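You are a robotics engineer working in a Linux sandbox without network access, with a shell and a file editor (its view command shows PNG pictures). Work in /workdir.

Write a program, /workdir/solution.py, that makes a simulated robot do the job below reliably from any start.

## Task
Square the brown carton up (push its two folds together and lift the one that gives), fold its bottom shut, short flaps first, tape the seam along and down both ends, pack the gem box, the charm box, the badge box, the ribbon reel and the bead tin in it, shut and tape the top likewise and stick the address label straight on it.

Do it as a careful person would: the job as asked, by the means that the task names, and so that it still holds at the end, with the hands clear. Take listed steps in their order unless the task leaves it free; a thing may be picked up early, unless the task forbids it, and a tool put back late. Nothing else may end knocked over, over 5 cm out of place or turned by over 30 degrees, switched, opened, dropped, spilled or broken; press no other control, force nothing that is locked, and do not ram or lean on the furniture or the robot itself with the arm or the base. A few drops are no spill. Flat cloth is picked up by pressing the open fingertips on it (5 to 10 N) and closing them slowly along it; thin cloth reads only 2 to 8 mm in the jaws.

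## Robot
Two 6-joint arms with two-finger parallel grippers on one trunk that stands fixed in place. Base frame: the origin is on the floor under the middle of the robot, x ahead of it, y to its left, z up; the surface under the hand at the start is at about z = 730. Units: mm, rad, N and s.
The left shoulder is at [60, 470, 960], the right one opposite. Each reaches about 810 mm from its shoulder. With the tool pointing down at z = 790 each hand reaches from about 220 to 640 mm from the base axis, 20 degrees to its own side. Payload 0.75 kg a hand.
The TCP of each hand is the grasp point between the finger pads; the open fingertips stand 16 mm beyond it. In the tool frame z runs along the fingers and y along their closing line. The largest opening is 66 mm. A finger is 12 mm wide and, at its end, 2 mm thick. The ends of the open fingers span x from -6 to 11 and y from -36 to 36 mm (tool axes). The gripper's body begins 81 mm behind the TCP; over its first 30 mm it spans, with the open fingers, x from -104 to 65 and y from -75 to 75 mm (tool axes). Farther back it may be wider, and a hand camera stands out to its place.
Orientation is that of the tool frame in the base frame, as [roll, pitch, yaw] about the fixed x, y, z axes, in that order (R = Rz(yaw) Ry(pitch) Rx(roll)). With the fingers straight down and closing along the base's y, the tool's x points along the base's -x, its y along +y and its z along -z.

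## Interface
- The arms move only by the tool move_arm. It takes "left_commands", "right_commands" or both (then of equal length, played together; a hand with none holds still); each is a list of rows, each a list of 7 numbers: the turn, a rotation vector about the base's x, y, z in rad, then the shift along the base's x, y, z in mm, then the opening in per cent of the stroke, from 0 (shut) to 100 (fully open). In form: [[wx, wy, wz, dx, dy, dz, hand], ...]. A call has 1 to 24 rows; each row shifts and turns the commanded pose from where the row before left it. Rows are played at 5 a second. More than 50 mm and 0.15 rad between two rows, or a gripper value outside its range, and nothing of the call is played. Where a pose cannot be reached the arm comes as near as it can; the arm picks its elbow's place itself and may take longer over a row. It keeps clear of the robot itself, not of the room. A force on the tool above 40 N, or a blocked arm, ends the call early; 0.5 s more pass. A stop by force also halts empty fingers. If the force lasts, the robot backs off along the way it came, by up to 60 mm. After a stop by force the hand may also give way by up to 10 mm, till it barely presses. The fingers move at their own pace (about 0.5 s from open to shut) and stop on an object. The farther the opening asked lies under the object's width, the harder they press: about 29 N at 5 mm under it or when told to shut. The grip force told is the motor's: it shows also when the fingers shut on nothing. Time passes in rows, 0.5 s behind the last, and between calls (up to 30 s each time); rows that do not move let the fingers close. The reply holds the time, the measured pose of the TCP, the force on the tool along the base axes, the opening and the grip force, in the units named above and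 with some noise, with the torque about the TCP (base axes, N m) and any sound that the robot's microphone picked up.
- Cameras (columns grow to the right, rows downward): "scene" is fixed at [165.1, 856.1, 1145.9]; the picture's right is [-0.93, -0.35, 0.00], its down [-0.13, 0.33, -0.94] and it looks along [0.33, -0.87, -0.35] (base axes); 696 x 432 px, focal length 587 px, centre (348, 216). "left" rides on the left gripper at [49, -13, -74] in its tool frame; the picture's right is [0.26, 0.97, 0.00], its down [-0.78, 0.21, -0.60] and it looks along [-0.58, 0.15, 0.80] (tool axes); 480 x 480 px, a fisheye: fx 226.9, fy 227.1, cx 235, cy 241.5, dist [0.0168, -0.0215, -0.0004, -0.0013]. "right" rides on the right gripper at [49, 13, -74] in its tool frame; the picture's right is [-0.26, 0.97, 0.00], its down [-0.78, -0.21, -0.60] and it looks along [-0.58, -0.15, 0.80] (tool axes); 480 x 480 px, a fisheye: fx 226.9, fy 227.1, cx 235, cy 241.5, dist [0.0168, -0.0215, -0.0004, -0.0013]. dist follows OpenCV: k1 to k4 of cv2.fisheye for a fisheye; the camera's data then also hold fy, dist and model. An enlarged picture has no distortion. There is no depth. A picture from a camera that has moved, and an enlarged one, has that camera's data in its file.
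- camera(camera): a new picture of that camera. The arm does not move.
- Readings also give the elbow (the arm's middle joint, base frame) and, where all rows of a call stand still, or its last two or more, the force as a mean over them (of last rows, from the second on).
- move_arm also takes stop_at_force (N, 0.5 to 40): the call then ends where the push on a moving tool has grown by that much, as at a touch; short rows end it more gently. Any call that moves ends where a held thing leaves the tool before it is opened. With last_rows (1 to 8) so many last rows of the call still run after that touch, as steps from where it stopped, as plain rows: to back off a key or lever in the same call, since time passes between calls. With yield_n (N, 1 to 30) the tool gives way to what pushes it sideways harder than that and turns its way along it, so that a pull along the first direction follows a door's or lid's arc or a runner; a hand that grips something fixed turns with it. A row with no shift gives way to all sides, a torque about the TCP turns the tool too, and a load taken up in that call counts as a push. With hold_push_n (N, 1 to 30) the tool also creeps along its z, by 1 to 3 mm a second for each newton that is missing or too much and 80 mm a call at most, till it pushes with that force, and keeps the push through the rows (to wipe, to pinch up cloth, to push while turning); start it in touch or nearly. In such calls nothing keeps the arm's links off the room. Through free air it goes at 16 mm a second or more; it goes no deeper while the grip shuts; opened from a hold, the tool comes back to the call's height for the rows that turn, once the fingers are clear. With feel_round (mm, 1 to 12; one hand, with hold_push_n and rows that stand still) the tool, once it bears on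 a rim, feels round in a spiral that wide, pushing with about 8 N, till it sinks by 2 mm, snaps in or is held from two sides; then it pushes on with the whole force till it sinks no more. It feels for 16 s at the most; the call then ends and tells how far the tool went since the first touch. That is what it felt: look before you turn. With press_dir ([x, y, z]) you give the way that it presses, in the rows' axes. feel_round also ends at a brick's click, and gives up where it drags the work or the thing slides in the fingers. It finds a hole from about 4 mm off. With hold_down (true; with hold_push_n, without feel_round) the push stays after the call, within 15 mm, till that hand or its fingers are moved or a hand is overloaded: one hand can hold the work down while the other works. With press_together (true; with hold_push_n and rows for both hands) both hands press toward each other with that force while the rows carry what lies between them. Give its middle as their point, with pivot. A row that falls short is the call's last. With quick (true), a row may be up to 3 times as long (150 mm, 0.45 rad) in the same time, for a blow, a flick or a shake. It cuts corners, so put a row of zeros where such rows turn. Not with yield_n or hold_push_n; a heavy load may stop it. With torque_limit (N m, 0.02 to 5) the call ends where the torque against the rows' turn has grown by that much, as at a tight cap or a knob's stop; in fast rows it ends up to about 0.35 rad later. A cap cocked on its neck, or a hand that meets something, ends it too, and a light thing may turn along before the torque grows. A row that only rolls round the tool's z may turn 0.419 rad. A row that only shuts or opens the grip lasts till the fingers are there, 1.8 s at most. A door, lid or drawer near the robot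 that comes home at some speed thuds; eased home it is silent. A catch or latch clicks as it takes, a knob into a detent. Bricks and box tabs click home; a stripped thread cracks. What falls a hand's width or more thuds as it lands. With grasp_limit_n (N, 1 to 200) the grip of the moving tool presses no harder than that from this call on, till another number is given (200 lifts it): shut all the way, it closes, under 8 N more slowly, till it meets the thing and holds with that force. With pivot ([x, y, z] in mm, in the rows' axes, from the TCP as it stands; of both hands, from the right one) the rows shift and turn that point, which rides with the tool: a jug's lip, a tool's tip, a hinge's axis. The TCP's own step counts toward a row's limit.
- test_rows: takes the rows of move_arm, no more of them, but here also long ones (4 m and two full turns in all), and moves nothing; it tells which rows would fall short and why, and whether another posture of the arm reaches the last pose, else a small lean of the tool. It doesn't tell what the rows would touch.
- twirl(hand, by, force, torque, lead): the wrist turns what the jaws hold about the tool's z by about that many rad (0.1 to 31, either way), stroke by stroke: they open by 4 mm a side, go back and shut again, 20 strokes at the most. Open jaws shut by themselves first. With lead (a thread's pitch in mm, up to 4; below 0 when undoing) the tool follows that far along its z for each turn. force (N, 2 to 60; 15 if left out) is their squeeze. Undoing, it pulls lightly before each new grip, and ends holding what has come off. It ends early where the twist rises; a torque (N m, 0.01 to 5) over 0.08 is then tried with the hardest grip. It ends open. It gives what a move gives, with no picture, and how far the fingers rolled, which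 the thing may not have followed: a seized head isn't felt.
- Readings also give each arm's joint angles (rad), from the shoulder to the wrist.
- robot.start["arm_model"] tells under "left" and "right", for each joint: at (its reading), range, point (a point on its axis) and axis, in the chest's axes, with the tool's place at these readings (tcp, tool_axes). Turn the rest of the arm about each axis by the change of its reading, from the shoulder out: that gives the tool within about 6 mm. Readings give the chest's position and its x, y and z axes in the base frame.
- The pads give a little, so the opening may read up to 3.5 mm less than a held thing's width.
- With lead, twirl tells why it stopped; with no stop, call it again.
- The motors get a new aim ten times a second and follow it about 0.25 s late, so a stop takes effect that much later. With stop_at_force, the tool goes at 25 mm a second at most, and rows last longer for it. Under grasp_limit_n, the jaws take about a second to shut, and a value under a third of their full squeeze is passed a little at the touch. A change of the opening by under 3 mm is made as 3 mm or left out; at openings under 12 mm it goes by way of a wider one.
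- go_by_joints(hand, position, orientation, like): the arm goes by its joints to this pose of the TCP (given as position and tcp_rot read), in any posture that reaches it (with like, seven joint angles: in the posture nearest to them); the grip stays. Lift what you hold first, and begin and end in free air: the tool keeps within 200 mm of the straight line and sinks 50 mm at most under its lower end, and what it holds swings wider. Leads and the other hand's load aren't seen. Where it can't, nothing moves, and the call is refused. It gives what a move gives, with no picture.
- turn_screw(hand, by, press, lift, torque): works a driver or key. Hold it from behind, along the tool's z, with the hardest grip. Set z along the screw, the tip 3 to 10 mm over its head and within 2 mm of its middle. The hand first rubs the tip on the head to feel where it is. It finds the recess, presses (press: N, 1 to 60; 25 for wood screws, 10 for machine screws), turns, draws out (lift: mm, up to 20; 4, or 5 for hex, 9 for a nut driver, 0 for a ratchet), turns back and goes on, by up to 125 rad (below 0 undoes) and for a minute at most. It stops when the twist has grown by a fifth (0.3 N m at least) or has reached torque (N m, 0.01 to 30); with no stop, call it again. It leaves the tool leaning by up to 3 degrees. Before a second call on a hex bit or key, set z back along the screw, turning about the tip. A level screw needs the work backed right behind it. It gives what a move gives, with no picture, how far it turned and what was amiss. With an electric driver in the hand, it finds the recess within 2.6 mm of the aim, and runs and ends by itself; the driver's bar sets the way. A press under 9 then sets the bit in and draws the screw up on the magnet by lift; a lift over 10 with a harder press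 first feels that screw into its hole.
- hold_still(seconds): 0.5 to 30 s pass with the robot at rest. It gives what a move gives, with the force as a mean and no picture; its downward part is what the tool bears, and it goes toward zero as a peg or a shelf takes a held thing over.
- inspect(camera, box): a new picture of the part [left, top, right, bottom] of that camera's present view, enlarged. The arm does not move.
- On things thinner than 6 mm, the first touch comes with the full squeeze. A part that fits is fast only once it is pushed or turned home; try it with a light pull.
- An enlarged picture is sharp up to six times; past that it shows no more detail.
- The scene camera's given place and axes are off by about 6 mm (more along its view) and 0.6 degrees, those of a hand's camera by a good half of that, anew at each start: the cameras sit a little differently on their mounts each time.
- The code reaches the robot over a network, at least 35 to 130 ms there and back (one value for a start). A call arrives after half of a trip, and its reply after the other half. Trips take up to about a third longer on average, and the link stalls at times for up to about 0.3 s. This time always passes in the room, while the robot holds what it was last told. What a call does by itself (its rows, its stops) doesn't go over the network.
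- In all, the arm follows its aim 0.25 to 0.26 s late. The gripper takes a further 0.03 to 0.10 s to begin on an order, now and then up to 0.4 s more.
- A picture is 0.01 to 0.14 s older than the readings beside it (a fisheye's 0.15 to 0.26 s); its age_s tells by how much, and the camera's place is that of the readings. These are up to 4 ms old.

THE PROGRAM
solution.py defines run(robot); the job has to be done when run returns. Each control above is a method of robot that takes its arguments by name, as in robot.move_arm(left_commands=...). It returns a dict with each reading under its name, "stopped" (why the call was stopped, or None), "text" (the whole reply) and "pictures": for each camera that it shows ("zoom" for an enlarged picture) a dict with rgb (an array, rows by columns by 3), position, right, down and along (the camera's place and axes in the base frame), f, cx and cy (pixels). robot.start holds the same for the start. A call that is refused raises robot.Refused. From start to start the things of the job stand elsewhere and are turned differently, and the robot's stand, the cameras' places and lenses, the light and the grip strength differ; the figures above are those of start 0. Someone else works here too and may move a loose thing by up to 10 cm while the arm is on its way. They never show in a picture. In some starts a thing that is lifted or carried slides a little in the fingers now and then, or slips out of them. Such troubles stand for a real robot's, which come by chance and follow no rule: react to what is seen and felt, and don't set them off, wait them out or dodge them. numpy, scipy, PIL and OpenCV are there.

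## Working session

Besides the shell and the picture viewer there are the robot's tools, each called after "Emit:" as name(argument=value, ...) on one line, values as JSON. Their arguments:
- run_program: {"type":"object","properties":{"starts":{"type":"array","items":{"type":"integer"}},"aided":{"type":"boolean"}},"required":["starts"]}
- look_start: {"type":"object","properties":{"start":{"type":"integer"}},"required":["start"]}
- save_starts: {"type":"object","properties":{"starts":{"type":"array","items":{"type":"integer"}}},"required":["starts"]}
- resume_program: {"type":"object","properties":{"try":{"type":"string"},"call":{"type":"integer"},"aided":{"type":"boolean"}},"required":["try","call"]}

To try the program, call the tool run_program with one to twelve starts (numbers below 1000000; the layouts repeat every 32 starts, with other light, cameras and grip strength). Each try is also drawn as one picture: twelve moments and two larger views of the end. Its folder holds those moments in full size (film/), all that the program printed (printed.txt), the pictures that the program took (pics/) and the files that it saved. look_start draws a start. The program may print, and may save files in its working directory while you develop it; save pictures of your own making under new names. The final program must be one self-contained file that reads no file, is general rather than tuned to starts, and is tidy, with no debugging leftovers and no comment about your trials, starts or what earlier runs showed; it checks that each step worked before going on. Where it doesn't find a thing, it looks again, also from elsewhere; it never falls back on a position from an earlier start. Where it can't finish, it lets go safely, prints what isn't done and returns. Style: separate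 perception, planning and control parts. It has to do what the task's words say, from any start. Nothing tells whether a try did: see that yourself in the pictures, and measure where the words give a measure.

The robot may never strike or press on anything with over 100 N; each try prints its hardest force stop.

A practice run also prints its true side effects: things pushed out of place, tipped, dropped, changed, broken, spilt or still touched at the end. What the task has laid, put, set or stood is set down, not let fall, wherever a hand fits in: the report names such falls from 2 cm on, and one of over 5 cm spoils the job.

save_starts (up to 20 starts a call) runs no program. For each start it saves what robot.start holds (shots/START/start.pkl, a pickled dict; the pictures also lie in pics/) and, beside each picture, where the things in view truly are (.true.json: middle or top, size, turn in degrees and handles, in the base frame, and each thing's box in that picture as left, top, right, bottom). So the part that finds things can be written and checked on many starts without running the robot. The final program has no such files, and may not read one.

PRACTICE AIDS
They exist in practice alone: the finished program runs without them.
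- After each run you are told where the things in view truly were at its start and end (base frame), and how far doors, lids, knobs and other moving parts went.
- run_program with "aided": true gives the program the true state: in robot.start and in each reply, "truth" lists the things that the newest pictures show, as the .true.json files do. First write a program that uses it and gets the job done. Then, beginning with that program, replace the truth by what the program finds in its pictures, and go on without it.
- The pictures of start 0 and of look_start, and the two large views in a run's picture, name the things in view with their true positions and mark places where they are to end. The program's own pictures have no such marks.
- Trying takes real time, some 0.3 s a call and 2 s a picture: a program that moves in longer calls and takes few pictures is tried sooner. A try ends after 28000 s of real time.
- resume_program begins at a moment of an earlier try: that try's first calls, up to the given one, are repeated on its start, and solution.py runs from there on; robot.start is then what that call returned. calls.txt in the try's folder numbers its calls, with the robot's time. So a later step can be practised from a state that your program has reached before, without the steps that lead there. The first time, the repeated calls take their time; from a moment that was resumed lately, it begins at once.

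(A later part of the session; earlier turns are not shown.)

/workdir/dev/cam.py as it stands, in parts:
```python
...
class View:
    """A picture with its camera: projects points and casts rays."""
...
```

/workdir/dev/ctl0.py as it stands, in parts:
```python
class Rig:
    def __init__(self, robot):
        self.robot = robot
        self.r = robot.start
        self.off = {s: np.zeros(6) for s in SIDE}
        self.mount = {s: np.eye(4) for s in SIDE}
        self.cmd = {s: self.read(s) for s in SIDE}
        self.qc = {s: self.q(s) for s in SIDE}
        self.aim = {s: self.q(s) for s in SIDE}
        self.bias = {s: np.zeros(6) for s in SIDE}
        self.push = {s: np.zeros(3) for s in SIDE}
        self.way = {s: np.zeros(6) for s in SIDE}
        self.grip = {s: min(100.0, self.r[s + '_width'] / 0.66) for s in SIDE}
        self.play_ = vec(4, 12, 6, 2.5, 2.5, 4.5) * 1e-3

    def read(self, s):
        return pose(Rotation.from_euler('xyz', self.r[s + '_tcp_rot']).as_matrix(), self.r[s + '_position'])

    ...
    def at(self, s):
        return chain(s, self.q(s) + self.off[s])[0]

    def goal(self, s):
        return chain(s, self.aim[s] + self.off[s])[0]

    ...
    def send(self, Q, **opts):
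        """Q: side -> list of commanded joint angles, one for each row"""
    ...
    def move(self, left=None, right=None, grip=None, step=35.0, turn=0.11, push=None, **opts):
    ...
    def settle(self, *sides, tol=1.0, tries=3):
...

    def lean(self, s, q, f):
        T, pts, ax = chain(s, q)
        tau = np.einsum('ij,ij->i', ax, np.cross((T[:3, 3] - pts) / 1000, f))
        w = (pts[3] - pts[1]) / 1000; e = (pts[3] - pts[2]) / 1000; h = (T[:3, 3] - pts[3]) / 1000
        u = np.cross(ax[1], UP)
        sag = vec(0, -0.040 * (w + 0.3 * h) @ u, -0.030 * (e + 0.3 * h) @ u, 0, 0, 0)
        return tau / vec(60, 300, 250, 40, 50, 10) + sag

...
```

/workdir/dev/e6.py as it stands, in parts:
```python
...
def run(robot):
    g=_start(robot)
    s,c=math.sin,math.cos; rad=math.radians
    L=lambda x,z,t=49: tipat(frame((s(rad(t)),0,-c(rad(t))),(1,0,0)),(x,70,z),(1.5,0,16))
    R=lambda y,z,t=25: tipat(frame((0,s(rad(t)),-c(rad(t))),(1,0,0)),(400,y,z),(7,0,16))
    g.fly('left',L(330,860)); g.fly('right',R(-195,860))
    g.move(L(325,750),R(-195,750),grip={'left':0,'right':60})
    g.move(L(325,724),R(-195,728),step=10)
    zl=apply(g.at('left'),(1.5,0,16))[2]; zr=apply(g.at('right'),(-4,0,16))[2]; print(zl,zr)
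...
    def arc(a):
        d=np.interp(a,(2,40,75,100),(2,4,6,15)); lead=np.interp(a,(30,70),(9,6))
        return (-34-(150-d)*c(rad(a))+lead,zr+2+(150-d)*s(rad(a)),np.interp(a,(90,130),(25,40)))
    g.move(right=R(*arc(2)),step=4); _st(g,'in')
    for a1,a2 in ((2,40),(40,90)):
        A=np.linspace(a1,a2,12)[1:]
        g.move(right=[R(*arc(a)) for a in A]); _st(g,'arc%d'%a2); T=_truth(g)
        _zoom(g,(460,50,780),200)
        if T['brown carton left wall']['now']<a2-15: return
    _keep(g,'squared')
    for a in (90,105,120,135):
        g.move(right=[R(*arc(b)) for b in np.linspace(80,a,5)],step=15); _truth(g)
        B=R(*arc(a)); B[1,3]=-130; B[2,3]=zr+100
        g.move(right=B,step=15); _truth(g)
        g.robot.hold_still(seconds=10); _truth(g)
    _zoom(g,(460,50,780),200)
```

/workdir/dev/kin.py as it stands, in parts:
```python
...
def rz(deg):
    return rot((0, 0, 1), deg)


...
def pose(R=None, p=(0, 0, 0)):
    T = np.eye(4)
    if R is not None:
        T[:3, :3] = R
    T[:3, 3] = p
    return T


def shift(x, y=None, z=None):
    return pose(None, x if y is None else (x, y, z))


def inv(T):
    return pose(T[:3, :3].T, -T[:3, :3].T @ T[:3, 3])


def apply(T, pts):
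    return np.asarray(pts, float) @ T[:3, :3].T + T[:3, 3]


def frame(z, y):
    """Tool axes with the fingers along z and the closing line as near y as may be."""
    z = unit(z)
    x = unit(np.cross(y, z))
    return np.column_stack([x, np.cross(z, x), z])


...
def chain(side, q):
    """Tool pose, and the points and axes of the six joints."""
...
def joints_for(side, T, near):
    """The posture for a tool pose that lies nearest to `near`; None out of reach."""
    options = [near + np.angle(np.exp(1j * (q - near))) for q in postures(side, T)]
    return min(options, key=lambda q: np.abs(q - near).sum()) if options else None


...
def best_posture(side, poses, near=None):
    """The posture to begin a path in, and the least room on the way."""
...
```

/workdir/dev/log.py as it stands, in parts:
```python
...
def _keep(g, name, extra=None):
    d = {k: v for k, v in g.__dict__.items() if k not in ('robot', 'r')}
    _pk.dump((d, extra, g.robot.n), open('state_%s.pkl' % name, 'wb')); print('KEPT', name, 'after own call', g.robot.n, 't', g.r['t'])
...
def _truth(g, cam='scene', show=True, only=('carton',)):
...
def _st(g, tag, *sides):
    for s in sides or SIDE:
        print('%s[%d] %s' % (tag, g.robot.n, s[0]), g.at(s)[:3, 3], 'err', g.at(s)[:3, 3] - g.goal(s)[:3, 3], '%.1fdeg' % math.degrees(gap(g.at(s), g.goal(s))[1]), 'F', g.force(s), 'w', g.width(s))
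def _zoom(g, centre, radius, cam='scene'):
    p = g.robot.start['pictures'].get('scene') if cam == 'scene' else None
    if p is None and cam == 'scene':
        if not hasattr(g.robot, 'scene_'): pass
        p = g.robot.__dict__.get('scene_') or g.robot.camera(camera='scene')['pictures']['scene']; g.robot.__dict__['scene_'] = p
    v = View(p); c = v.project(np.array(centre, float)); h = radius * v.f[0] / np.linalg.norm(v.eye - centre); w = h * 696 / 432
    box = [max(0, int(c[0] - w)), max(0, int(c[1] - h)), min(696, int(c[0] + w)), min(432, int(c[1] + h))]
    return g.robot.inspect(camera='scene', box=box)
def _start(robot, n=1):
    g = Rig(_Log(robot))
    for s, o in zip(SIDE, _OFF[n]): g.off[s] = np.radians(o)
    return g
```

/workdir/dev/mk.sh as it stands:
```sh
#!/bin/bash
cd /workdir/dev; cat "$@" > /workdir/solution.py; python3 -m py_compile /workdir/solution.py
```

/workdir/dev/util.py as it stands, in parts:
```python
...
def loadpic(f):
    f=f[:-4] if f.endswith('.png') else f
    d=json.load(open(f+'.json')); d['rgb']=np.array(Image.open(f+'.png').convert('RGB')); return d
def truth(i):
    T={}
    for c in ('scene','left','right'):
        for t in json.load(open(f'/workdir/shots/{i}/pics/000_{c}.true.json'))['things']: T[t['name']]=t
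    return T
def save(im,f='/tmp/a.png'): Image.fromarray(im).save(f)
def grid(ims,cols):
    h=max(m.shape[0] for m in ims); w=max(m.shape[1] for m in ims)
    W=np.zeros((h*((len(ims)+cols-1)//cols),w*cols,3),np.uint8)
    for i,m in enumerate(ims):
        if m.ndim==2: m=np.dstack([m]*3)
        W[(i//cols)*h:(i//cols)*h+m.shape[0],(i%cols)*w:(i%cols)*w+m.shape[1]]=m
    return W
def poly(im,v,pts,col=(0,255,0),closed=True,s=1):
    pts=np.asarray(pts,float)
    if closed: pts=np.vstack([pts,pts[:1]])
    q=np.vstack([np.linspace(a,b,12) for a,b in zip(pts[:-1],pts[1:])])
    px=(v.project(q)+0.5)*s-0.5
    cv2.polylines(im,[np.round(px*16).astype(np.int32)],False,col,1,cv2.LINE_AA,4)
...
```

Emit:
run_program(starts=[1])

```text
start 1: the program ran to its end; ended at 105 s after 880 calls; force stops 0; side effects: none; picture: runs/023_start1/film.png
truly, at the start (base frame, mm): brown carton middle [460.0, 80.0, 732.0], turned -90.0 degrees; gem box middle [380.0, 421.0, 744.0], turned -55.0 degrees; brown carton inside top [420.0, 80.0, 808.0], turned -90.0 degrees; charm box middle [486.0, 463.0, 745.0], turned 130.0 degrees; badge box middle [359.0, 238.0, 742.0], turned -20.0 degrees; ribbon reel middle [455.0, 284.0, 744.0], turned 162.0 degrees; bead tin middle [622.0, 427.0, 743.0], turned 68.0 degrees; address label middle [515.0, -440.0, 805.0], turned -90.0 degrees; brown carton back bottom flap middle [376.0, -70.0, 741.0], turned to 0.0 degrees (shut 90.0, open 0.0); brown carton back wall middle [460.0, -70.0, 741.0], turned to 178.0 degrees (shut 90.0, open 0.0); brown carton front bottom flap middle [376.0, 80.0, 732.0], turned to 0.0 degrees (shut 90.0, open 0.0); brown carton left bottom flap middle [380.0, 115.0, 738.0], turned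 to 0.0 degrees (shut 90.0, open 0.0); brown carton left wall middle [460.0, 115.0, 738.0], turned to 2.0 degrees (shut 90.0, open 0.0); brown carton back top flap middle [544.0, -70.0, 741.0], turned to 0.0 degrees (shut 90.0, open 0.0); brown carton front top flap middle [544.0, 80.0, 732.0], turned to 0.0 degrees (shut 90.0, open 0.0); brown carton left top flap middle [540.0, 115.0, 738.0], turned to 0.0 degrees (shut 90.0, open 0.0)
truly, at the end (base frame, mm): brown carton middle [460.0, 80.0, 732.0], turned -90.0 degrees; gem box middle [380.0, 421.0, 744.0], turned -55.0 degrees; brown carton inside top [420.0, 80.0, 808.0], turned -90.0 degrees; charm box middle [486.0, 463.0, 745.0], turned 130.0 degrees; badge box middle [359.0, 238.0, 742.0], turned -20.0 degrees; ribbon reel middle [455.0, 284.0, 744.0], turned 162.0 degrees; bead tin middle [622.0, 427.0, 743.0], turned 68.0 degrees; address label middle [515.0, -440.0, 805.0], turned -90.0 degrees; brown carton left wall middle [460.0, 115.0, 738.0], turned to 2.0 degrees (shut 90.0, open 0.0); brown carton left bottom flap middle [380.0, 115.0, 738.0], turned to 0.0 degrees (shut 90.0, open 0.0); brown carton left top flap middle [540.0, 115.0, 738.0], turned to 0.0 degrees (shut 90.0, open 0.0); brown carton front bottom flap middle [376.0, 80.0, 732.0], turned to 0.0 degrees (shut 90.0, open 0.0); brown carton front top flap middle [544.0, 80.0, 732.0], turned to 0.0 degrees (shut 90.0, open 0.0); label feeder middle [541.0, -440.0, 767.0], turned -90.0 degrees; red tape gun middle [499.0, -281.0, 759.0], turned 2.0 degrees; brown carton back wall middle [460.0, -70.0, 741.0], turned to 178.0 degrees (shut 90.0, open 0.0)
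truly, parts that move: brown carton back bottom flap turns from 90 (shut) to 0 (open) degrees: 0 at the start, 0 to 0 on the way, 0 at the end; brown carton back wall turns from 90 (shut) to 0 (open) degrees: 178 at the start, 178 to 178 on the way, 178 at the end; brown carton front bottom flap turns from 90 (shut) to 0 (open) degrees: 0 at the start, 0 to 0 on the way, 0 at the end; brown carton left bottom flap turns from 90 (shut) to 0 (open) degrees: 0 at the start, 0 to 0 on the way, 0 at the end; brown carton left wall turns from 90 (shut) to 0 (open) degrees: 2 at the start, 2 to 2 on the way, 2 at the end; brown carton back top flap turns from 90 (shut) to 0 (open) degrees: 0 at the start, 0 to 0 on the way, 0 at the end; brown carton front top flap turns from 90 (shut) to 0 (open) degrees: 0 at the start, 0 to 0 on the way, 0 at the end; brown carton left top flap turns from 90 (shut) to 0 (open) degrees: 0 at the start, 0 to 0 on the way, 0 at the end
left hand would fall short: row 1 (row 1: the arm would meet the robot's body; short by 102.0 mm and 0.0 rad; no clear posture reaches the last pose from here)
down 745 330? 242b 245b 245b 245b 245b
down 800 199b 198b 198b 198b 198b 231b
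down 880  54b  54b  57b  57b  57b 184b
down 960 330?  54?  57?  57?  57? 131b
down 1050 330?  54?  57?  57?  57?  57?
down90 745 330? 256b 252b 252b 252b 258b
down90 800 234b 238b 231b 231b 231b 245b
down90 880  94?  85?  84?  77?  70? 211b
down90 960 330?  89?  84?  77?  70? 151b
down90 1050 330?  89?  84?  77?  70?  63?
fwd 745 330b 330b 420b 420? 330? 330?
fwd 800 330b 413b 406b 399b 330? 330?
fwd 880 273b 272b 272b 272b 433? 330?
fwd 960  70?  97b 131b 164b 198b 330?
fwd 1050  63?  97b 131b 164b 198b 299b
fwd45 745 330? 319b 325b 319b 319b 332b
fwd45 800 299b 299b 305b 299b 305b 305b
fwd45 880  54b  57b  70b 104b 144b 285b
fwd45 960  54b  57b  70b 110b 144b 225b
fwd45 1050 330?  57?  70b 104b 144b 198b
```

```bash
cd /workdir/dev
cat > t10.py <<'EOF'
exec(open('/workdir/dev/util.py').read())
for i in range(32):
    T=truth(i)
    def f(n):
        t=T.get(n)
        return '   -    -    -' if t is None else '%4.0f %4.0f %4.0f'%(*t['centre'][:2],t['yaw'])
    c=T.get('brown carton'); near=''
    if c:
        C=pose(rz(c['yaw']),c['centre']); L=[]
        for n in ('gem box','charm box','badge box','ribbon reel','bead tin'):
            if n in T:
                p=apply(inv(C),T[n]['centre']); L.append('(%4.0f,%4.0f)'%(p[0],p[1]))
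        near=' '.join(L)
    print('%2d'%i,f('brown carton'),'|',f('red tape gun'),'|',f('address label'),'|',near, [n for n in T if 'carton' not in n and n not in('gem box','charm box','badge box','ribbon reel','bead tin','red tape gun','address label','label feeder')] or '')
EOF
python3 t10.py
```

```text
 0  394    4  -70 |    -    -    - |  528 -499  -85 | (-165, 196) (-186,  79) (-316, 260) (-273, 125) (-246, 341) 
 1  460   80  -90 |    -    -    - |  515 -440  -90 | (-341, -80) (-383,  26) (-158,-101) (-204,  -5) (-347, 162) 
 2  437   45  -86 |    -    -    - |  604 -438  -82 | (-185, -26) (-406,  14) (-222,  74) (-358, 145) (-261, 268) 
 3  384   59  -96 |    -    -    - |  586 -508  -66 | (-299, 245) ( -99, 171) (-301, -26) (-337, 107) (-201,  14) 
 4  427  111  -94 |  449 -231    2 |  407 -413  -87 | (-262,  18) (-227,-133) (-282, 258) (-318,-153) (-195, 118) 
 5    -    -    - |  499 -231    2 |  515 -390  -90 |  
 6  410   80  -90 |    -    -    - |  465 -440  -90 | (-287,-111) (-276,  32) (-379,  62) (-155,  46) (-285, 120) 
 7  415   16 -104 |    -    -    - |  564 -560  -68 | (-202, -70) (-221, 188) (-373,  75) (-278,-149) (-256,  22) 
 8    -    -    - |  499 -281    2 |  438 -436 -117 |  
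 9  352  102  -85 |    -    -    - |  414 -429  -99 | (-298, 279) (-339,  -1) (-226, -21) (-207, 155) (-330, 153) 
10  441  167  -91 |    -    -    - |  505 -348  -72 | (-283, -73) (-384,  45) (-329, 145) (-161,-107) (-267,  30) 
11  495   28  -93 |  499 -331    2 |  571 -505  -79 | (-182,-120) (-203, -12) (-323,-109) (-174,  84) (-282, 108) 
12  385  105  -90 |    -    -    - |  563 -411  -61 | (-248,  66) (-262, -67) (-352, -66) (-165, 188) (-352,  51) 
13  446   95  -92 |    -    -    - |  516 -407  -90 | (-218,  99) (-216, -73) (-307, -49) (-404, -32) (-304, 201) 
14  410   80  -90 |    -    -    - |  465 -440  -90 | (-185, -88) (-142,  21) (-361, 108) ( -84, 177) (-254, 225) 
15  410  -20  -90 |    -    -    - |  465 -540  -90 | (-169, -79) (-355,-114) (-390, -25) (-347, 111) (-239,  27) 
16  438   46  -83 |    -    -    - |  484 -441  -78 | (-203, -81) (-329, 180) (-377,  12) (-360,  86) (-257,  73) 
17  459    4  -82 |    -    -    - |  417 -503  -86 | (-354,  97) (-315, -38) (-226, 224) (-163,  34) (-210, 140) 
18  421   69  -77 |    -    -    - |  509 -444  -82 | (-358,  25) (-226, 191) (-278, 119) (-183, 328) (-181,  78) 
19  410  130  -90 |    -    -    - |  465 -390  -90 | (-208, -47) (-393, -87) (-373, 122) (-315,  22) ( -36, 170) 
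20  497  153  -90 |    -    -    - |  619 -338 -115 | (-207,  -5) (-167,-102) (-323, -55) (-317, 119) (-200, 113) 
21  363  108  -56 |  449 -231    2 |  393 -419  -85 | (-223, 164) (-373, 154) (-241, 301) ( -93, 366) 
22    -    -    - |    -    -    - |  502 -389 -100 |  
23  410   -8 -104 |    -    -    - |  395 -534  -87 | (-182, -77) (-270,-157) (-328, -59) (-339,  86) (-245,  71) 
24  380  114  -91 |    -    -    - |  569 -393 -100 | (-201,  45) (-312,  56) (-319, 163) (-363, -56) (-297, 292) 
25  424   10  -85 |    -    -    - |  459 -507  -65 | (-329, 174) (-200, -91) (-295,  -8) (-204,  47) (-403, -61) 
26    -    -    - |  449 -181    2 |  548 -354  -65 |  
27  399   41  -90 |    -    -    - |  536 -490 -107 | (-213,  -6) (-177, 100) (-297, 128) (-217, 193) (-381,  95) 
28  347   50  -81 |    -    -    - |  488 -439  -89 | (-230,  74) (-356,  -5) (-340, 255) (-378, 108) ( -56, 197) 
29  464   43  -84 |    -    -    - |  398 -436  -88 | (-288, -20) (-391, -73) (-212,-110) (-380, 134) (-409,  39) 
30  404   58  -70 |    -    -    - |  406 -463  -89 | (-279,  71) (-173,  49) (-288, 193) (-157, 151) (-274, 312) 
31  411  148  -82 |    -    -    - |  471 -403  -68 | (-170,  96) (-204, -61) ( -58, 172) (-311, 113) (-335, -45) 
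```

```bash
cd /workdir/dev; cat > t11.py <<'EOF'
exec(open('/workdir/dev/util.py').read())
ims=[]
for i in map(int,sys.argv[1:]):
    best=None
    for c in ('scene',):
        v=View(loadpic(f'/workdir/shots/{i}/pics/000_{c}'))
        im=v.rgb.copy(); cv2.putText(im,str(i),(5,25),0,0.8,(255,255,0),2)
        for x in (300,400,500,600,700): poly(im,v,[(x,-400,730),(x,400,730)],closed=False,col=(0,255,0) if x!=600 else (255,0,0))
        poly(im,v,[(300,0,730),(700,0,730)],closed=False)
        ims.append(cv2.resize(im,None,fx=0.7,fy=0.7,interpolation=cv2.INTER_AREA))
save(grid(ims,3))
EOF
python3 t11.py 3 9 14 19 21 28 31 20 12
```

```text
(no output)
```

View /tmp/a.png

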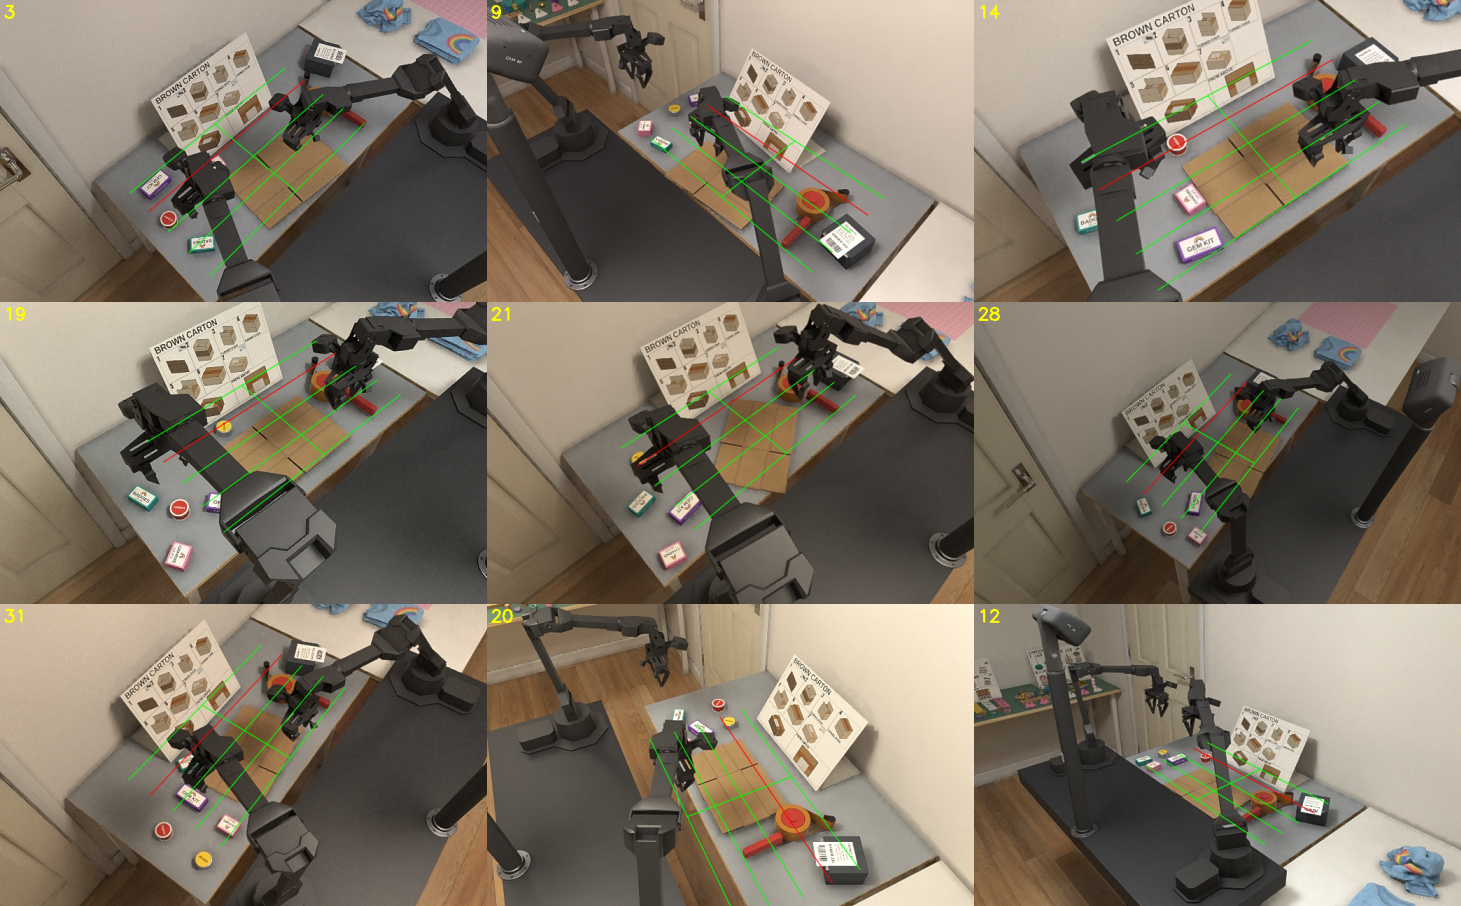

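```bash
cd /workdir/dev; sed -i 's/L=lambda x,z,t=49/L=lambda x,z,t=43/; s/L(325,/L(331,/g' e6.py; sed -i 's/    g.move(L(331,724),R(-195,728),step=10)/    g.move(right=R(-195,728),step=10)/; s/zl=apply(g.at(.left.),(1.5,0,16))\[2\];/zl=726.0;/' e6.py; ./mk.sh kin.py cam.py ctl0.py log.py e6.py; sed -n 8,14p e6.py
```

```text
    g.fly('left',L(330,860)); g.fly('right',R(-195,860))
    g.move(L(331,750),R(-195,750),grip={'left':0,'right':60})
    g.move(right=R(-195,728),step=10)
    zl=726.0; zr=apply(g.at('right'),(-4,0,16))[2]; print(zl,zr)
    g.move(L(338,zl+15),R(-195,zr+6)); g.settle('left','right')
    g.move(L(338,zl+2),step=5); print('dz',apply(g.at('left'),(1.5,0,16))[2]-zl)
    g.move(L(338,zl-2),push={'left':(0,0,-20)}); _st(g,'ledge','left')
```

Emit:
run_program(starts=[1], aided=true)

```text
start 1: the program crashed; ended at 0 s after 1 calls; force stops 0; side effects: none; picture: runs/024_start1/film.png
truly, at the start (base frame, mm): brown carton middle [460.0, 80.0, 732.0], turned -90.0 degrees; gem box middle [380.0, 421.0, 744.0], turned -55.0 degrees; brown carton inside top [420.0, 80.0, 808.0], turned -90.0 degrees; charm box middle [486.0, 463.0, 745.0], turned 130.0 degrees; badge box middle [359.0, 238.0, 742.0], turned -20.0 degrees; ribbon reel middle [455.0, 284.0, 744.0], turned 162.0 degrees; bead tin middle [622.0, 427.0, 743.0], turned 68.0 degrees; address label middle [515.0, -440.0, 805.0], turned -90.0 degrees; brown carton back bottom flap middle [376.0, -70.0, 741.0], turned to 0.0 degrees (shut 90.0, open 0.0); brown carton back wall middle [460.0, -70.0, 741.0], turned to 178.0 degrees (shut 90.0, open 0.0); brown carton front bottom flap middle [376.0, 80.0, 732.0], turned to 0.0 degrees (shut 90.0, open 0.0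); brown carton left bottom flap middle [380.0, 115.0, 738.0], turned to 0.0 degrees (shut 90.0, open 0.0); brown carton left wall middle [460.0, 115.0, 738.0], turned to 2.0 degrees (shut 90.0, open 0.0); brown carton back top flap middle [544.0, -70.0, 741.0], turned to 0.0 degrees (shut 90.0, open 0.0); brown carton front top flap middle [544.0, 80.0, 732.0], turned to 0.0 degrees (shut 90.0, open 0.0); brown carton left top flap middle [540.0, 115.0, 738.0], turned to 0.0 degrees (shut 90.0, open 0.0)
truly, at the end (base frame, mm): brown carton middle [460.0, 80.0, 732.0], turned -90.0 degrees; gem box middle [380.0, 421.0, 744.0], turned -55.0 degrees; brown carton inside top [420.0, 80.0, 808.0], turned -90.0 degrees; charm box middle [486.0, 463.0, 745.0], turned 130.0 degrees; badge box middle [359.0, 238.0, 742.0], turned -20.0 degrees; ribbon reel middle [455.0, 284.0, 744.0], turned 162.0 degrees; bead tin middle [622.0, 427.0, 743.0], turned 68.0 degrees; address label middle [515.0, -440.0, 805.0], turned -90.0 degrees; brown carton back bottom flap middle [376.0, -70.0, 741.0], turned to 0.0 degrees (shut 90.0, open 0.0); brown carton back wall middle [460.0, -70.0, 741.0], turned to 178.0 degrees (shut 90.0, open 0.0); brown carton front bottom flap middle [376.0, 80.0, 732.0], turned to 0.0 degrees (shut 90.0, open 0.0); brown carton left bottom flap middle [380.0, 115.0, 738.0], turned to 0.0 degrees (shut 90.0, open 0.0); brown carton left wall middle [460.0, 115.0, 738.0], turned to 2.0 degrees (shut 90.0, open 0.0); brown carton back top flap middle [544.0, -70.0, 741.0], turned to 0.0 degrees (shut 90.0, open 0.0); brown carton front top flap middle [544.0, 80.0, 732.0], turned to 0.0 degrees (shut 90.0, open 0.0); brown carton left top flap middle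 [540.0, 115.0, 738.0], turned to 0.0 degrees (shut 90.0, open 0.0)
truly, parts that move: brown carton back bottom flap turns from 90 (shut) to 0 (open) degrees: 0 at the start, 0 to 0 on the way, 0 at the end; brown carton back wall turns from 90 (shut) to 0 (open) degrees: 178 at the start, 178 to 178 on the way, 178 at the end; brown carton front bottom flap turns from 90 (shut) to 0 (open) degrees: 0 at the start, 0 to 0 on the way, 0 at the end; brown carton left bottom flap turns from 90 (shut) to 0 (open) degrees: 0 at the start, 0 to 0 on the way, 0 at the end; brown carton left wall turns from 90 (shut) to 0 (open) degrees: 2 at the start, 2 to 2 on the way, 2 at the end; brown carton back top flap turns from 90 (shut) to 0 (open) degrees: 0 at the start, 0 to 0 on the way, 0 at the end; brown carton front top flap turns from 90 (shut) to 0 (open) degrees: 0 at the start, 0 to 0 on the way, 0 at the end; brown carton left top flap turns from 90 (shut) to 0 (open) degrees: 0 at the start, 0 to 0 on the way, 0 at the end
Traceback (most recent call last):
  File "solution.py", line 442, in run
    g.fly('left',L(330,860)); g.fly('right',R(-195,860))
    ~~~~~^^^^^^^^^^^^^^^^^^^
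  File "solution.py", line 354, in fly
    self.r = self.robot.go_by_joints(hand=s, position=[*map(float, C[:3, 3])], orientation=[*map(float, Rotation.from_matrix(C[:3, :3]).as_euler('xyz'))], like=[*map(float, np.insert(q, 2, 0))])
             ~~~~~~~~~~~~~~~~~~~~~~~^^^^^^^^^^^^^^^^^^^^^^^^^^^^^^^^^^^^^^^^^^^^^^^^^^^^^^^^^^^^^^^^^^^^^^^^^^^^^^^^^^^^^^^^^^^^^^^^^^^^^^^^^^^^^^^^^^^^^^^^^^^^^^^^^^^^^^^^^^^^^^^^^^^^^^^^^^^^^^
  File "solution.py", line 396, in g
    r = f(**kw); self.n += 1; self._put(name, kw, r); self.last = r
Refused: it found no way there; nothing moved
```

```bash
cd /workdir/dev; python3 - <<'EOF'
s=open('ctl0.py').read()
a=s.index('    def fly'); b=s.index('    def lean')
s=s[:a]+'''    def sync(self, s):
        q = self.q(s)
        C = shift(0, 0, 15) @ self.read(s)
        self.r = self.robot.go_by_joints(hand=s, position=[*map(float, C[:3, 3])], orientation=[*map(float, Rotation.from_matrix(C[:3, :3]).as_euler('xyz'))], like=[*map(float, np.insert(q, 2, 0))])
        self.cmd[s] = C; self.qc[s] = joints_for(s, C, q); self.aim[s] = self.q(s); self.synced.add(s)

    def fly(self, s, T, then=()):
        if s not in self.synced: self.sync(s)
        q0 = self.aim[s]
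        q, least = best_posture(s, [T, *then], q0 + self.off[s])
        if least < 0.05: print('TIGHT', s, least, q)
        q = q - self.off[s]
        stops = [q0, q]
        if q0[4] * q[4] < 0:
            a, b = (q0 + q) / 2, (q0 + q) / 2
            a[4], b[4] = 0.3 * np.sign(q0[4]), 0.3 * np.sign(q[4])
            stops = [q0, a, b, q]
        Q = []
        self.bias[s] = np.zeros(6); self.push[s] = np.zeros(3)
        for a, b in zip(stops, stops[1:]):
            fine = [chain(s, a + (b - a) * t)[0] for t in np.linspace(0, 1, 11)]
            n = math.ceil(max(np.abs(b - a).max() / 0.2, *(10 * max(d / 44, w / 0.135) for d, w in map(gap, fine, fine[1:]))))
            self.way[s] = np.clip(self.way[s] + (b - a) / 0.002, -1, 1)
            Q += [k + self.way[s] * self.play_ + self.lean(s, k, np.zeros(3)) for k in np.linspace(a, b, n + 1)[1:]]
        self.aim[s] = q
        self.send({s: Q})
        if np.abs(self.q(s) - q).max() > 0.3: raise RuntimeError('other posture %s %s' % (q, self.q(s)))
        return self.r

'''+s[b:]
s=s.replace("        self.play_ =","        self.synced = set()\n        self.play_ =")
open('ctl0.py','w').write(s)
EOF
./mk.sh kin.py cam.py ctl0.py log.py e6.py
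```

```text
(no output)
```

Emit:
run_program(starts=[1], aided=true)

```text
start 1: the program crashed; ended at 25 s after 18 calls; force stops 0; side effects: oc carton right is still touched; oc carton front bottom is still touched; picture: runs/025_start1/film.png
truly, at the start (base frame, mm): brown carton middle [460.0, 80.0, 732.0], turned -90.0 degrees; gem box middle [380.0, 421.0, 744.0], turned -55.0 degrees; brown carton inside top [420.0, 80.0, 808.0], turned -90.0 degrees; charm box middle [486.0, 463.0, 745.0], turned 130.0 degrees; badge box middle [359.0, 238.0, 742.0], turned -20.0 degrees; ribbon reel middle [455.0, 284.0, 744.0], turned 162.0 degrees; bead tin middle [622.0, 427.0, 743.0], turned 68.0 degrees; address label middle [515.0, -440.0, 805.0], turned -90.0 degrees; brown carton back bottom flap middle [376.0, -70.0, 741.0], turned to 0.0 degrees (shut 90.0, open 0.0); brown carton back wall middle [460.0, -70.0, 741.0], turned to 178.0 degrees (shut 90.0, open 0.0); brown carton front bottom flap middle [376.0, 80.0, 732.0], turned to 0.0 degrees (shut 90.0, open 0.0); brown carton left bottom flap middle [380.0, 115.0, 738.0], turned to 0.0 degrees (shut 90.0, open 0.0); brown carton left wall middle [460.0, 115.0, 738.0], turned to 2.0 degrees (shut 90.0, open 0.0); brown carton back top flap middle [544.0, -70.0, 741.0], turned to 0.0 degrees (shut 90.0, open 0.0); brown carton front top flap middle [544.0, 80.0, 732.0], turned to 0.0 degrees (shut 90.0, open 0.0); brown carton left top flap middle [540.0, 115.0, 738.0], turned to 0.0 degrees (shut 90.0, open 0.0)
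truly, at the end (base frame, mm): brown carton middle [462.0, 80.0, 733.0], turned -89.0 degrees; gem box middle [380.0, 421.0, 744.0], turned -55.0 degrees; brown carton inside top [421.0, 80.0, 809.0], turned -89.0 degrees; charm box middle [486.0, 463.0, 745.0], turned 130.0 degrees; badge box middle [359.0, 238.0, 742.0], turned -20.0 degrees; ribbon reel middle [455.0, 284.0, 744.0], turned 162.0 degrees; bead tin middle [622.0, 427.0, 743.0], turned 68.0 degrees; address label middle [515.0, -440.0, 805.0], turned -90.0 degrees; brown carton front bottom flap middle [378.0, 79.0, 732.0], turned to 1.1 degrees (shut 90.0, open 0.0); brown carton right bottom flap middle [382.0, -27.0, 808.0], turned to -0.0 degrees (shut 90.0, open 0.0); brown carton right wall middle [462.0, -26.0, 810.0], turned to 94.0 degrees (shut 90.0, open 0.0); brown carton back bottom flap middle [375.0, 90.0, 884.0], turned to 0.0 degrees (shut 90.0, open 0.0); brown carton back wall middle [459.0, 91.0, 886.0], turned to 86.0 degrees (shut 90.0, open 0.0); brown carton left bottom flap middle [379.0, 196.0, 808.0], turned to 0.4 degrees (shut 90.0, open 0.0); brown carton right top flap middle [542.0, -25.0, 811.0], turned to -0.0 degrees (shut 90.0, open 0.0); brown carton back top flap middle [543.0, 92.0, 888.0], turned to 0.0 degrees (shut 90.0, open 0.0)
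truly, parts that move: brown carton back bottom flap turns from 90 (shut) to 0 (open) degrees: 0 at the start, 0 to 0 on the way, 0 at the end; brown carton back wall turns from 90 (shut) to 0 (open) degrees: 178 at the start, 86 to 178 on the way, 86 at the end; brown carton front bottom flap turns from 90 (shut) to 0 (open) degrees: 0 at the start, -0.1 to 1.1 on the way, 1.1 at the end; brown carton left bottom flap turns from 90 (shut) to 0 (open) degrees: 0 at the start, 0 to 0.4 on the way, 0.4 at the end; brown carton left wall turns from 90 (shut) to 0 (open) degrees: 2 at the start, 2 to 94 on the way, 94 at the end; brown carton back top flap turns from 90 (shut) to 0 (open) degrees: 0 at the start, 0 to 0 on the way, 0 at the end; brown carton front top flap turns from 90 (shut) to 0 (open) degrees: 0 at the start, 0 to 0 on the way, 0 at the end; brown carton left top flap turns from 90 (shut) to 0 (open) degrees: 0 at the start, 0 to 0 on the way, 0 at the end
726.0 724.5035651734808
dz 3.6332747225472986
STOP None ["left hand out of reach, approached as far as the arm can: row 1 (row 1: the arm would meet the robot's body; short by 16.0 mm and 0.035 rad)"]
ledge[11] l [328.8  67.5 740.7] err [0. 0. 0.] 0.0deg F [-4.1  6.3 18.3] w 0.0
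in[12] l [329.   67.6 740.6] err [ 0.2  0.1 -0.1] 0.2deg F [-4.1  6.6 18.8] w 0.0
in[12] r [ 404.4 -200.   740.2] err [  4.4 -13.9  -3. ] 2.0deg F [-10.7 -14.3   9.4] w 40.6
arc40[13] l [329.9  67.8 740.8] err [1.1 0.3 0.1] 0.3deg F [-4.2  4.9 18.4] w 0.0
arc40[13] r [ 411.7 -163.9  833.6] err [ 11.7 -13.2   1.7] 1.8deg F [-1. -9. -2.] w 40.0
  truth[14]: brown carton [462.  80. 732.] yaw -89.0 tilt 0; FBF=-0 LBF=0 RBF=-0 BBF=0 BW=140 LW=40 BTF=0
arc90[16] l [330.   67.7 740.7] err [ 1.2  0.2 -0. ] 0.4deg F [-2.9  6.3 18.6] w 0.0
arc90[16] r [407.1 -40.8 887. ] err [ 7.1  0.3 10.3] 2.0deg F [-5.  -8.   6.5] w 40.3
  truth[17]: brown carton [462.  80. 733.] yaw -89.0 tilt 1; FBF=1 RBF=-0 RW=94 BBF=0 BW=86 LBF=0 RTF=-0 BTF=0
Traceback (most recent call last):
  File "solution.py", line 477, in run
    if T['brown carton left wall']['now']<a2-15: return
       ~^^^^^^^^^^^^^^^^^^^^^^^^^^
KeyError: 'brown carton left wall'
```

```bash
cd /workdir/dev; cat >> log.py <<'EOF'
def _wall(T):
    for n in ('left wall','right wall'):
        if 'brown carton '+n in T: return T['brown carton '+n]['now']
    return 180-T['brown carton back wall']['now']
def tipat(R,tip,local=(0,0,16)): return pose(R,np.array(tip)-R@np.array(local))
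sn=lambda a: math.sin(math.radians(a)); cs=lambda a: math.cos(math.radians(a))
EOF
cat > e6.py <<'EOF'
def run(robot):
    g=_start(robot)
    L=lambda x,z,t=43: tipat(frame((sn(t),0,-cs(t)),(1,0,0)),(x,70,z),(1.5,0,16))
    R=lambda y,z,t=25: tipat(frame((0,sn(t),-cs(t)),(1,0,0)),(400,y,z),(7,0,16))
    g.fly('left',L(330,860)); g.fly('right',R(-195,860))
    g.move(L(331,750),R(-195,750),grip={'left':0,'right':60})
    g.move(right=R(-195,728),step=10)
    zl=726.0; zr=apply(g.at('right'),(-4,0,16))[2]; print(zl,zr)
    g.move(L(338,zl+15),R(-195,zr+6)); g.settle('left','right')
    g.move(L(338,zl+2),step=5); print('dz',apply(g.at('left'),(1.5,0,16))[2]-zl)
    g.move(L(338,zl-2),push={'left':(0,0,-12)}); _st(g,'ledge','left')
    def arc(a):
        d=np.interp(a,(2,40,75,100),(2,4,4,8)); lead=np.interp(a,(30,70,100),(9,4,0))
        return (-34-(150-d)*cs(a)+lead,zr+2+(150-d)*sn(a),np.interp(a,(90,130),(25,40)))
    g.move(right=R(*arc(2)),step=4)
    g.move(right=[R(*arc(a)) for a in np.linspace(2,90,23)[1:]]); _st(g,'arc'); T=_truth(g)
    for a in (90,105,115,125):
        g.move(right=[R(*arc(b)) for b in np.linspace(85,a,5)],step=15); print('bent',_wall(_truth(g,show=False)))
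        B=R(*arc(a)); B[1,3]=-130; B[2,3]=zr+110
        g.move(right=B,step=15); print('rest',_wall(_truth(g,show=False)))
        g.robot.hold_still(seconds=20); w=_wall(_truth(g,show=False)); print('later',w)
        if w>86: break
    _truth(g)
    g.move(L(325,800),shift(0,-60,60)@g.goal('right'))
    _zoom(g,(460,50,780),200); _truth(g)
    _keep(g,'squared')
EOF
./mk.sh kin.py cam.py ctl0.py log.py e6.py
```

```text
(no output)
```

Emit:
run_program(starts=[1], aided=true)

```text
start 1: the program ran to its end; ended at 132 s after 43 calls; force stops 0; side effects: none; picture: runs/026_start1/film.png
truly, at the start (base frame, mm): brown carton middle [460.0, 80.0, 732.0], turned -90.0 degrees; gem box middle [380.0, 421.0, 744.0], turned -55.0 degrees; brown carton inside top [420.0, 80.0, 808.0], turned -90.0 degrees; charm box middle [486.0, 463.0, 745.0], turned 130.0 degrees; badge box middle [359.0, 238.0, 742.0], turned -20.0 degrees; ribbon reel middle [455.0, 284.0, 744.0], turned 162.0 degrees; bead tin middle [622.0, 427.0, 743.0], turned 68.0 degrees; address label middle [515.0, -440.0, 805.0], turned -90.0 degrees; brown carton back bottom flap middle [376.0, -70.0, 741.0], turned to 0.0 degrees (shut 90.0, open 0.0); brown carton back wall middle [460.0, -70.0, 741.0], turned to 178.0 degrees (shut 90.0, open 0.0); brown carton front bottom flap middle [376.0, 80.0, 732.0], turned to 0.0 degrees (shut 90.0, open 0.0); brown carton left bottom flap middle [380.0, 115.0, 738.0], turned to 0.0 degrees (shut 90.0, open 0.0); brown carton left wall middle [460.0, 115.0, 738.0], turned to 2.0 degrees (shut 90.0, open 0.0); brown carton back top flap middle [544.0, -70.0, 741.0], turned to 0.0 degrees (shut 90.0, open 0.0); brown carton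 front top flap middle [544.0, 80.0, 732.0], turned to 0.0 degrees (shut 90.0, open 0.0); brown carton left top flap middle [540.0, 115.0, 738.0], turned to 0.0 degrees (shut 90.0, open 0.0)
truly, at the end (base frame, mm): brown carton middle [466.0, 92.0, 732.0], turned -92.0 degrees; gem box middle [380.0, 421.0, 744.0], turned -55.0 degrees; brown carton inside top [426.0, 94.0, 809.0], turned -92.0 degrees; charm box middle [486.0, 463.0, 745.0], turned 130.0 degrees; badge box middle [359.0, 238.0, 742.0], turned -20.0 degrees; ribbon reel middle [455.0, 284.0, 744.0], turned 162.0 degrees; bead tin middle [622.0, 427.0, 743.0], turned 68.0 degrees; address label middle [515.0, -440.0, 805.0], turned -90.0 degrees; brown carton front bottom flap middle [382.0, 95.0, 732.0], turned to -0.0 degrees (shut 90.0, open 0.0); brown carton left bottom flap middle [387.0, 130.0, 738.0], turned to 0.0 degrees (shut 90.0, open 0.0); brown carton back bottom flap middle [378.0, -55.0, 741.0], turned to 0.0 degrees (shut 90.0, open 0.0); brown carton left wall middle [467.0, 128.0, 738.0], turned to 2.0 degrees (shut 90.0, open 0.0); red tape gun middle [499.0, -281.0, 759.0], turned 2.0 degrees; brown carton back wall middle [461.0, -57.0, 741.0], turned to 178.0 degrees (shut 90.0, open 0.0); brown carton left top flap middle [547.0, 125.0, 738.0], turned to 0.0 degrees (shut 90.0, open 0.0); brown carton front top flap middle [550.0, 90.0, 732.0], turned to 0.0 degrees (shut 90.0, open 0.0)
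truly, parts that move: brown carton back bottom flap turns from 90 (shut) to 0 (open) degrees: 0 at the start, 0 to 0 on the way, 0 at the end; brown carton back wall turns from 90 (shut) to 0 (open) degrees: 178 at the start, 178 to 178 on the way, 178 at the end; brown carton front bottom flap turns from 90 (shut) to 0 (open) degrees: 0 at the start, -0.1 to 0 on the way, -0 at the end; brown carton left bottom flap turns from 90 (shut) to 0 (open) degrees: 0 at the start, 0 to 0 on the way, 0 at the end; brown carton left wall turns from 90 (shut) to 0 (open) degrees: 2 at the start, 2 to 2 on the way, 2 at the end; brown carton back top flap turns from 90 (shut) to 0 (open) degrees: 0 at the start, 0 to 0 on the way, 0 at the end; brown carton front top flap turns from 90 (shut) to 0 (open) degrees: 0 at the start, 0 to 0 on the way, 0 at the end; brown carton left top flap turns from 90 (shut) to 0 (open) degrees: 0 at the start, 0 to 0 on the way, 0 at the end
726.0 724.1002883753014
dz 3.4237510076584385
STOP None ["left hand out of reach, approached as far as the arm can: row 1 (row 1: the arm would meet the robot's body; short by 12.0 mm and 0.017 rad)"]
ledge[12] l [325.3  67.7 740.4] err [0. 0. 0.] 0.0deg F [-3.5  9.8 13.8] w 0.0
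arc[14] l [325.   68.4 737.7] err [-0.3  0.7 -2.7] 0.3deg F [-3.4  6.1  9.7] w 0.0
arc[14] r [400.5 -47.3 880.7] err [ 0.5 -1.6 -0.5] 0.5deg F [-8.2 -9.1  0.8] w 40.0
  truth[15]: brown carton [466.  92. 732.] yaw -92.0 tilt 0; FBF=-0 LBF=0 BBF=0 LW=2 BW=178 BTF=0 FTF=0 LTF=0
bent 2.0
rest 2.0
later 2.0
bent 2.0
rest 2.0
later 2.0
bent 2.0
rest 2.0
later 2.0
bent 2.0
rest 2.0
later 2.0
  truth[40]: brown carton [466.  92. 732.] yaw -92.0 tilt 0; FBF=-0 LBF=0 BBF=0 BW=178 LW=2 BTF=0 FTF=0
  truth[43]: brown carton [466.  92. 732.] yaw -92.0 tilt 0; FBF=-0 LBF=0 BBF=0 LW=2 BW=178 LTF=0 FTF=0
KEPT squared after own call 43 t 131.7
```

```bash
cd /workdir/dev; sed -i 's/t=43/t=41/; s/L(338,/L(340,/g' e6.py; ./mk.sh kin.py cam.py ctl0.py log.py e6.py
```

```text
(no output)
```

Emit:
run_program(starts=[1], aided=true)

```text
start 1: the program ran to its end; ended at 132 s after 43 calls; force stops 0; side effects: none; picture: runs/027_start1/film.png
truly, at the start (base frame, mm): brown carton middle [460.0, 80.0, 732.0], turned -90.0 degrees; gem box middle [380.0, 421.0, 744.0], turned -55.0 degrees; brown carton inside top [420.0, 80.0, 808.0], turned -90.0 degrees; charm box middle [486.0, 463.0, 745.0], turned 130.0 degrees; badge box middle [359.0, 238.0, 742.0], turned -20.0 degrees; ribbon reel middle [455.0, 284.0, 744.0], turned 162.0 degrees; bead tin middle [622.0, 427.0, 743.0], turned 68.0 degrees; address label middle [515.0, -440.0, 805.0], turned -90.0 degrees; brown carton back bottom flap middle [376.0, -70.0, 741.0], turned to 0.0 degrees (shut 90.0, open 0.0); brown carton back wall middle [460.0, -70.0, 741.0], turned to 178.0 degrees (shut 90.0, open 0.0); brown carton front bottom flap middle [376.0, 80.0, 732.0], turned to 0.0 degrees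 (shut 90.0, open 0.0); brown carton left bottom flap middle [380.0, 115.0, 738.0], turned to 0.0 degrees (shut 90.0, open 0.0); brown carton left wall middle [460.0, 115.0, 738.0], turned to 2.0 degrees (shut 90.0, open 0.0); brown carton back top flap middle [544.0, -70.0, 741.0], turned to 0.0 degrees (shut 90.0, open 0.0); brown carton front top flap middle [544.0, 80.0, 732.0], turned to 0.0 degrees (shut 90.0, open 0.0); brown carton left top flap middle [540.0, 115.0, 738.0], turned to 0.0 degrees (shut 90.0, open 0.0)
truly, at the end (base frame, mm): brown carton middle [466.0, 87.0, 732.0], turned -87.0 degrees; gem box middle [380.0, 421.0, 744.0], turned -55.0 degrees; brown carton inside top [427.0, 85.0, 809.0], turned -87.0 degrees; charm box middle [486.0, 463.0, 745.0], turned 130.0 degrees; badge box middle [358.0, 243.0, 742.0], turned -16.0 degrees; ribbon reel middle [455.0, 284.0, 744.0], turned 162.0 degrees; bead tin middle [622.0, 427.0, 743.0], turned 68.0 degrees; address label middle [515.0, -440.0, 805.0], turned -90.0 degrees; brown carton back bottom flap middle [386.0, 13.0, 869.0], turned to -0.3 degrees (shut 90.0, open 0.0); brown carton front bottom flap middle [382.0, 82.0, 732.0], turned to -0.1 degrees (shut 90.0, open 0.0); brown carton left bottom flap middle [382.0, 159.0, 801.0], turned to 1.0 degrees (shut 90.0, open 0.0); brown carton right bottom flap middle [395.0, -63.0, 800.0], turned to 1.4 degrees (shut 90.0, open 0.0); brown carton back wall middle [470.0, 18.0, 869.0], turned to 117.3 degrees (shut 90.0, open 0.0); brown carton left wall middle [462.0, 164.0, 801.0], turned to 62.7 degrees (shut 90.0, open 0.0); brown carton right wall middle [475.0, -59.0, 800.0], turned to 62.7 degrees (shut 90.0, open 0.0); red tape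 gun middle [499.0, -281.0, 759.0], turned 2.0 degrees
truly, parts that move: brown carton back bottom flap turns from 90 (shut) to 0 (open) degrees: 0 at the start, -0.3 to 0 on the way, -0.3 at the end; brown carton back wall turns from 90 (shut) to 0 (open) degrees: 178 at the start, 54.6 to 178 on the way, 117.3 at the end; brown carton front bottom flap turns from 90 (shut) to 0 (open) degrees: 0 at the start, -0.4 to 2.7 on the way, -0.1 at the end; brown carton left bottom flap turns from 90 (shut) to 0 (open) degrees: 0 at the start, 0 to 1 on the way, 1 at the end; brown carton left wall turns from 90 (shut) to 0 (open) degrees: 2 at the start, 2 to 125.4 on the way, 62.7 at the end; brown carton back top flap turns from 90 (shut) to 0 (open) degrees: 0 at the start, 0 to 0 on the way, 0 at the end; brown carton front top flap turns from 90 (shut) to 0 (open) degrees: 0 at the start, 0 to 0.1 on the way, 0.1 at the end; brown carton left top flap turns from 90 (shut) to 0 (open) degrees: 0 at the start, 0 to 0 on the way, 0 at the end
STOP stopped in row 16 (left hand): the arm was blocked; the commanded pose is now the measured one []
726.0 724.1993496517093
dz 9.853451398478569
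ledge[12] l [328.9  65.9 741. ] err [-0.6 -2.6  4.9] 0.9deg F [-3.3  8.8 20.5] w 0.0
arc[14] l [330.4  66.1 740.9] err [ 0.9 -2.4  4.8] 1.0deg F [-4.7  7.2 22.1] w 0.0
arc[14] r [405.2 -47.3 888. ] err [ 5.2 -1.5  6.6] 0.9deg F [-6.9 -9.1  3.2] w 40.1
  truth[15]: brown carton [464.  80. 732.] yaw -89.0 tilt 0; FBF=-0 RBF=-0 BBF=0 BW=88 LBF=0 LW=92 BTF=0 FTF=0
bent 91.6
rest 54.8
later 51.9
bent 104.2
rest 54.0
later 52.9
bent 114.7
rest 54.6
later 54.6
bent 125.4
rest 63.3
later 63.3
  truth[40]: brown carton [468.  86. 732.] yaw -86.0 tilt 0; FBF=-0 RBF=1 LBF=1 BBF=-0 BW=117 LW=63 FTF=0
  truth[43]: brown carton [466.  87. 732.] yaw -87.0 tilt 0; BBF=-0 FBF=-0 LBF=1 RBF=1 BW=117 LW=63 RW=63
KEPT squared after own call 43 t 131.4
```

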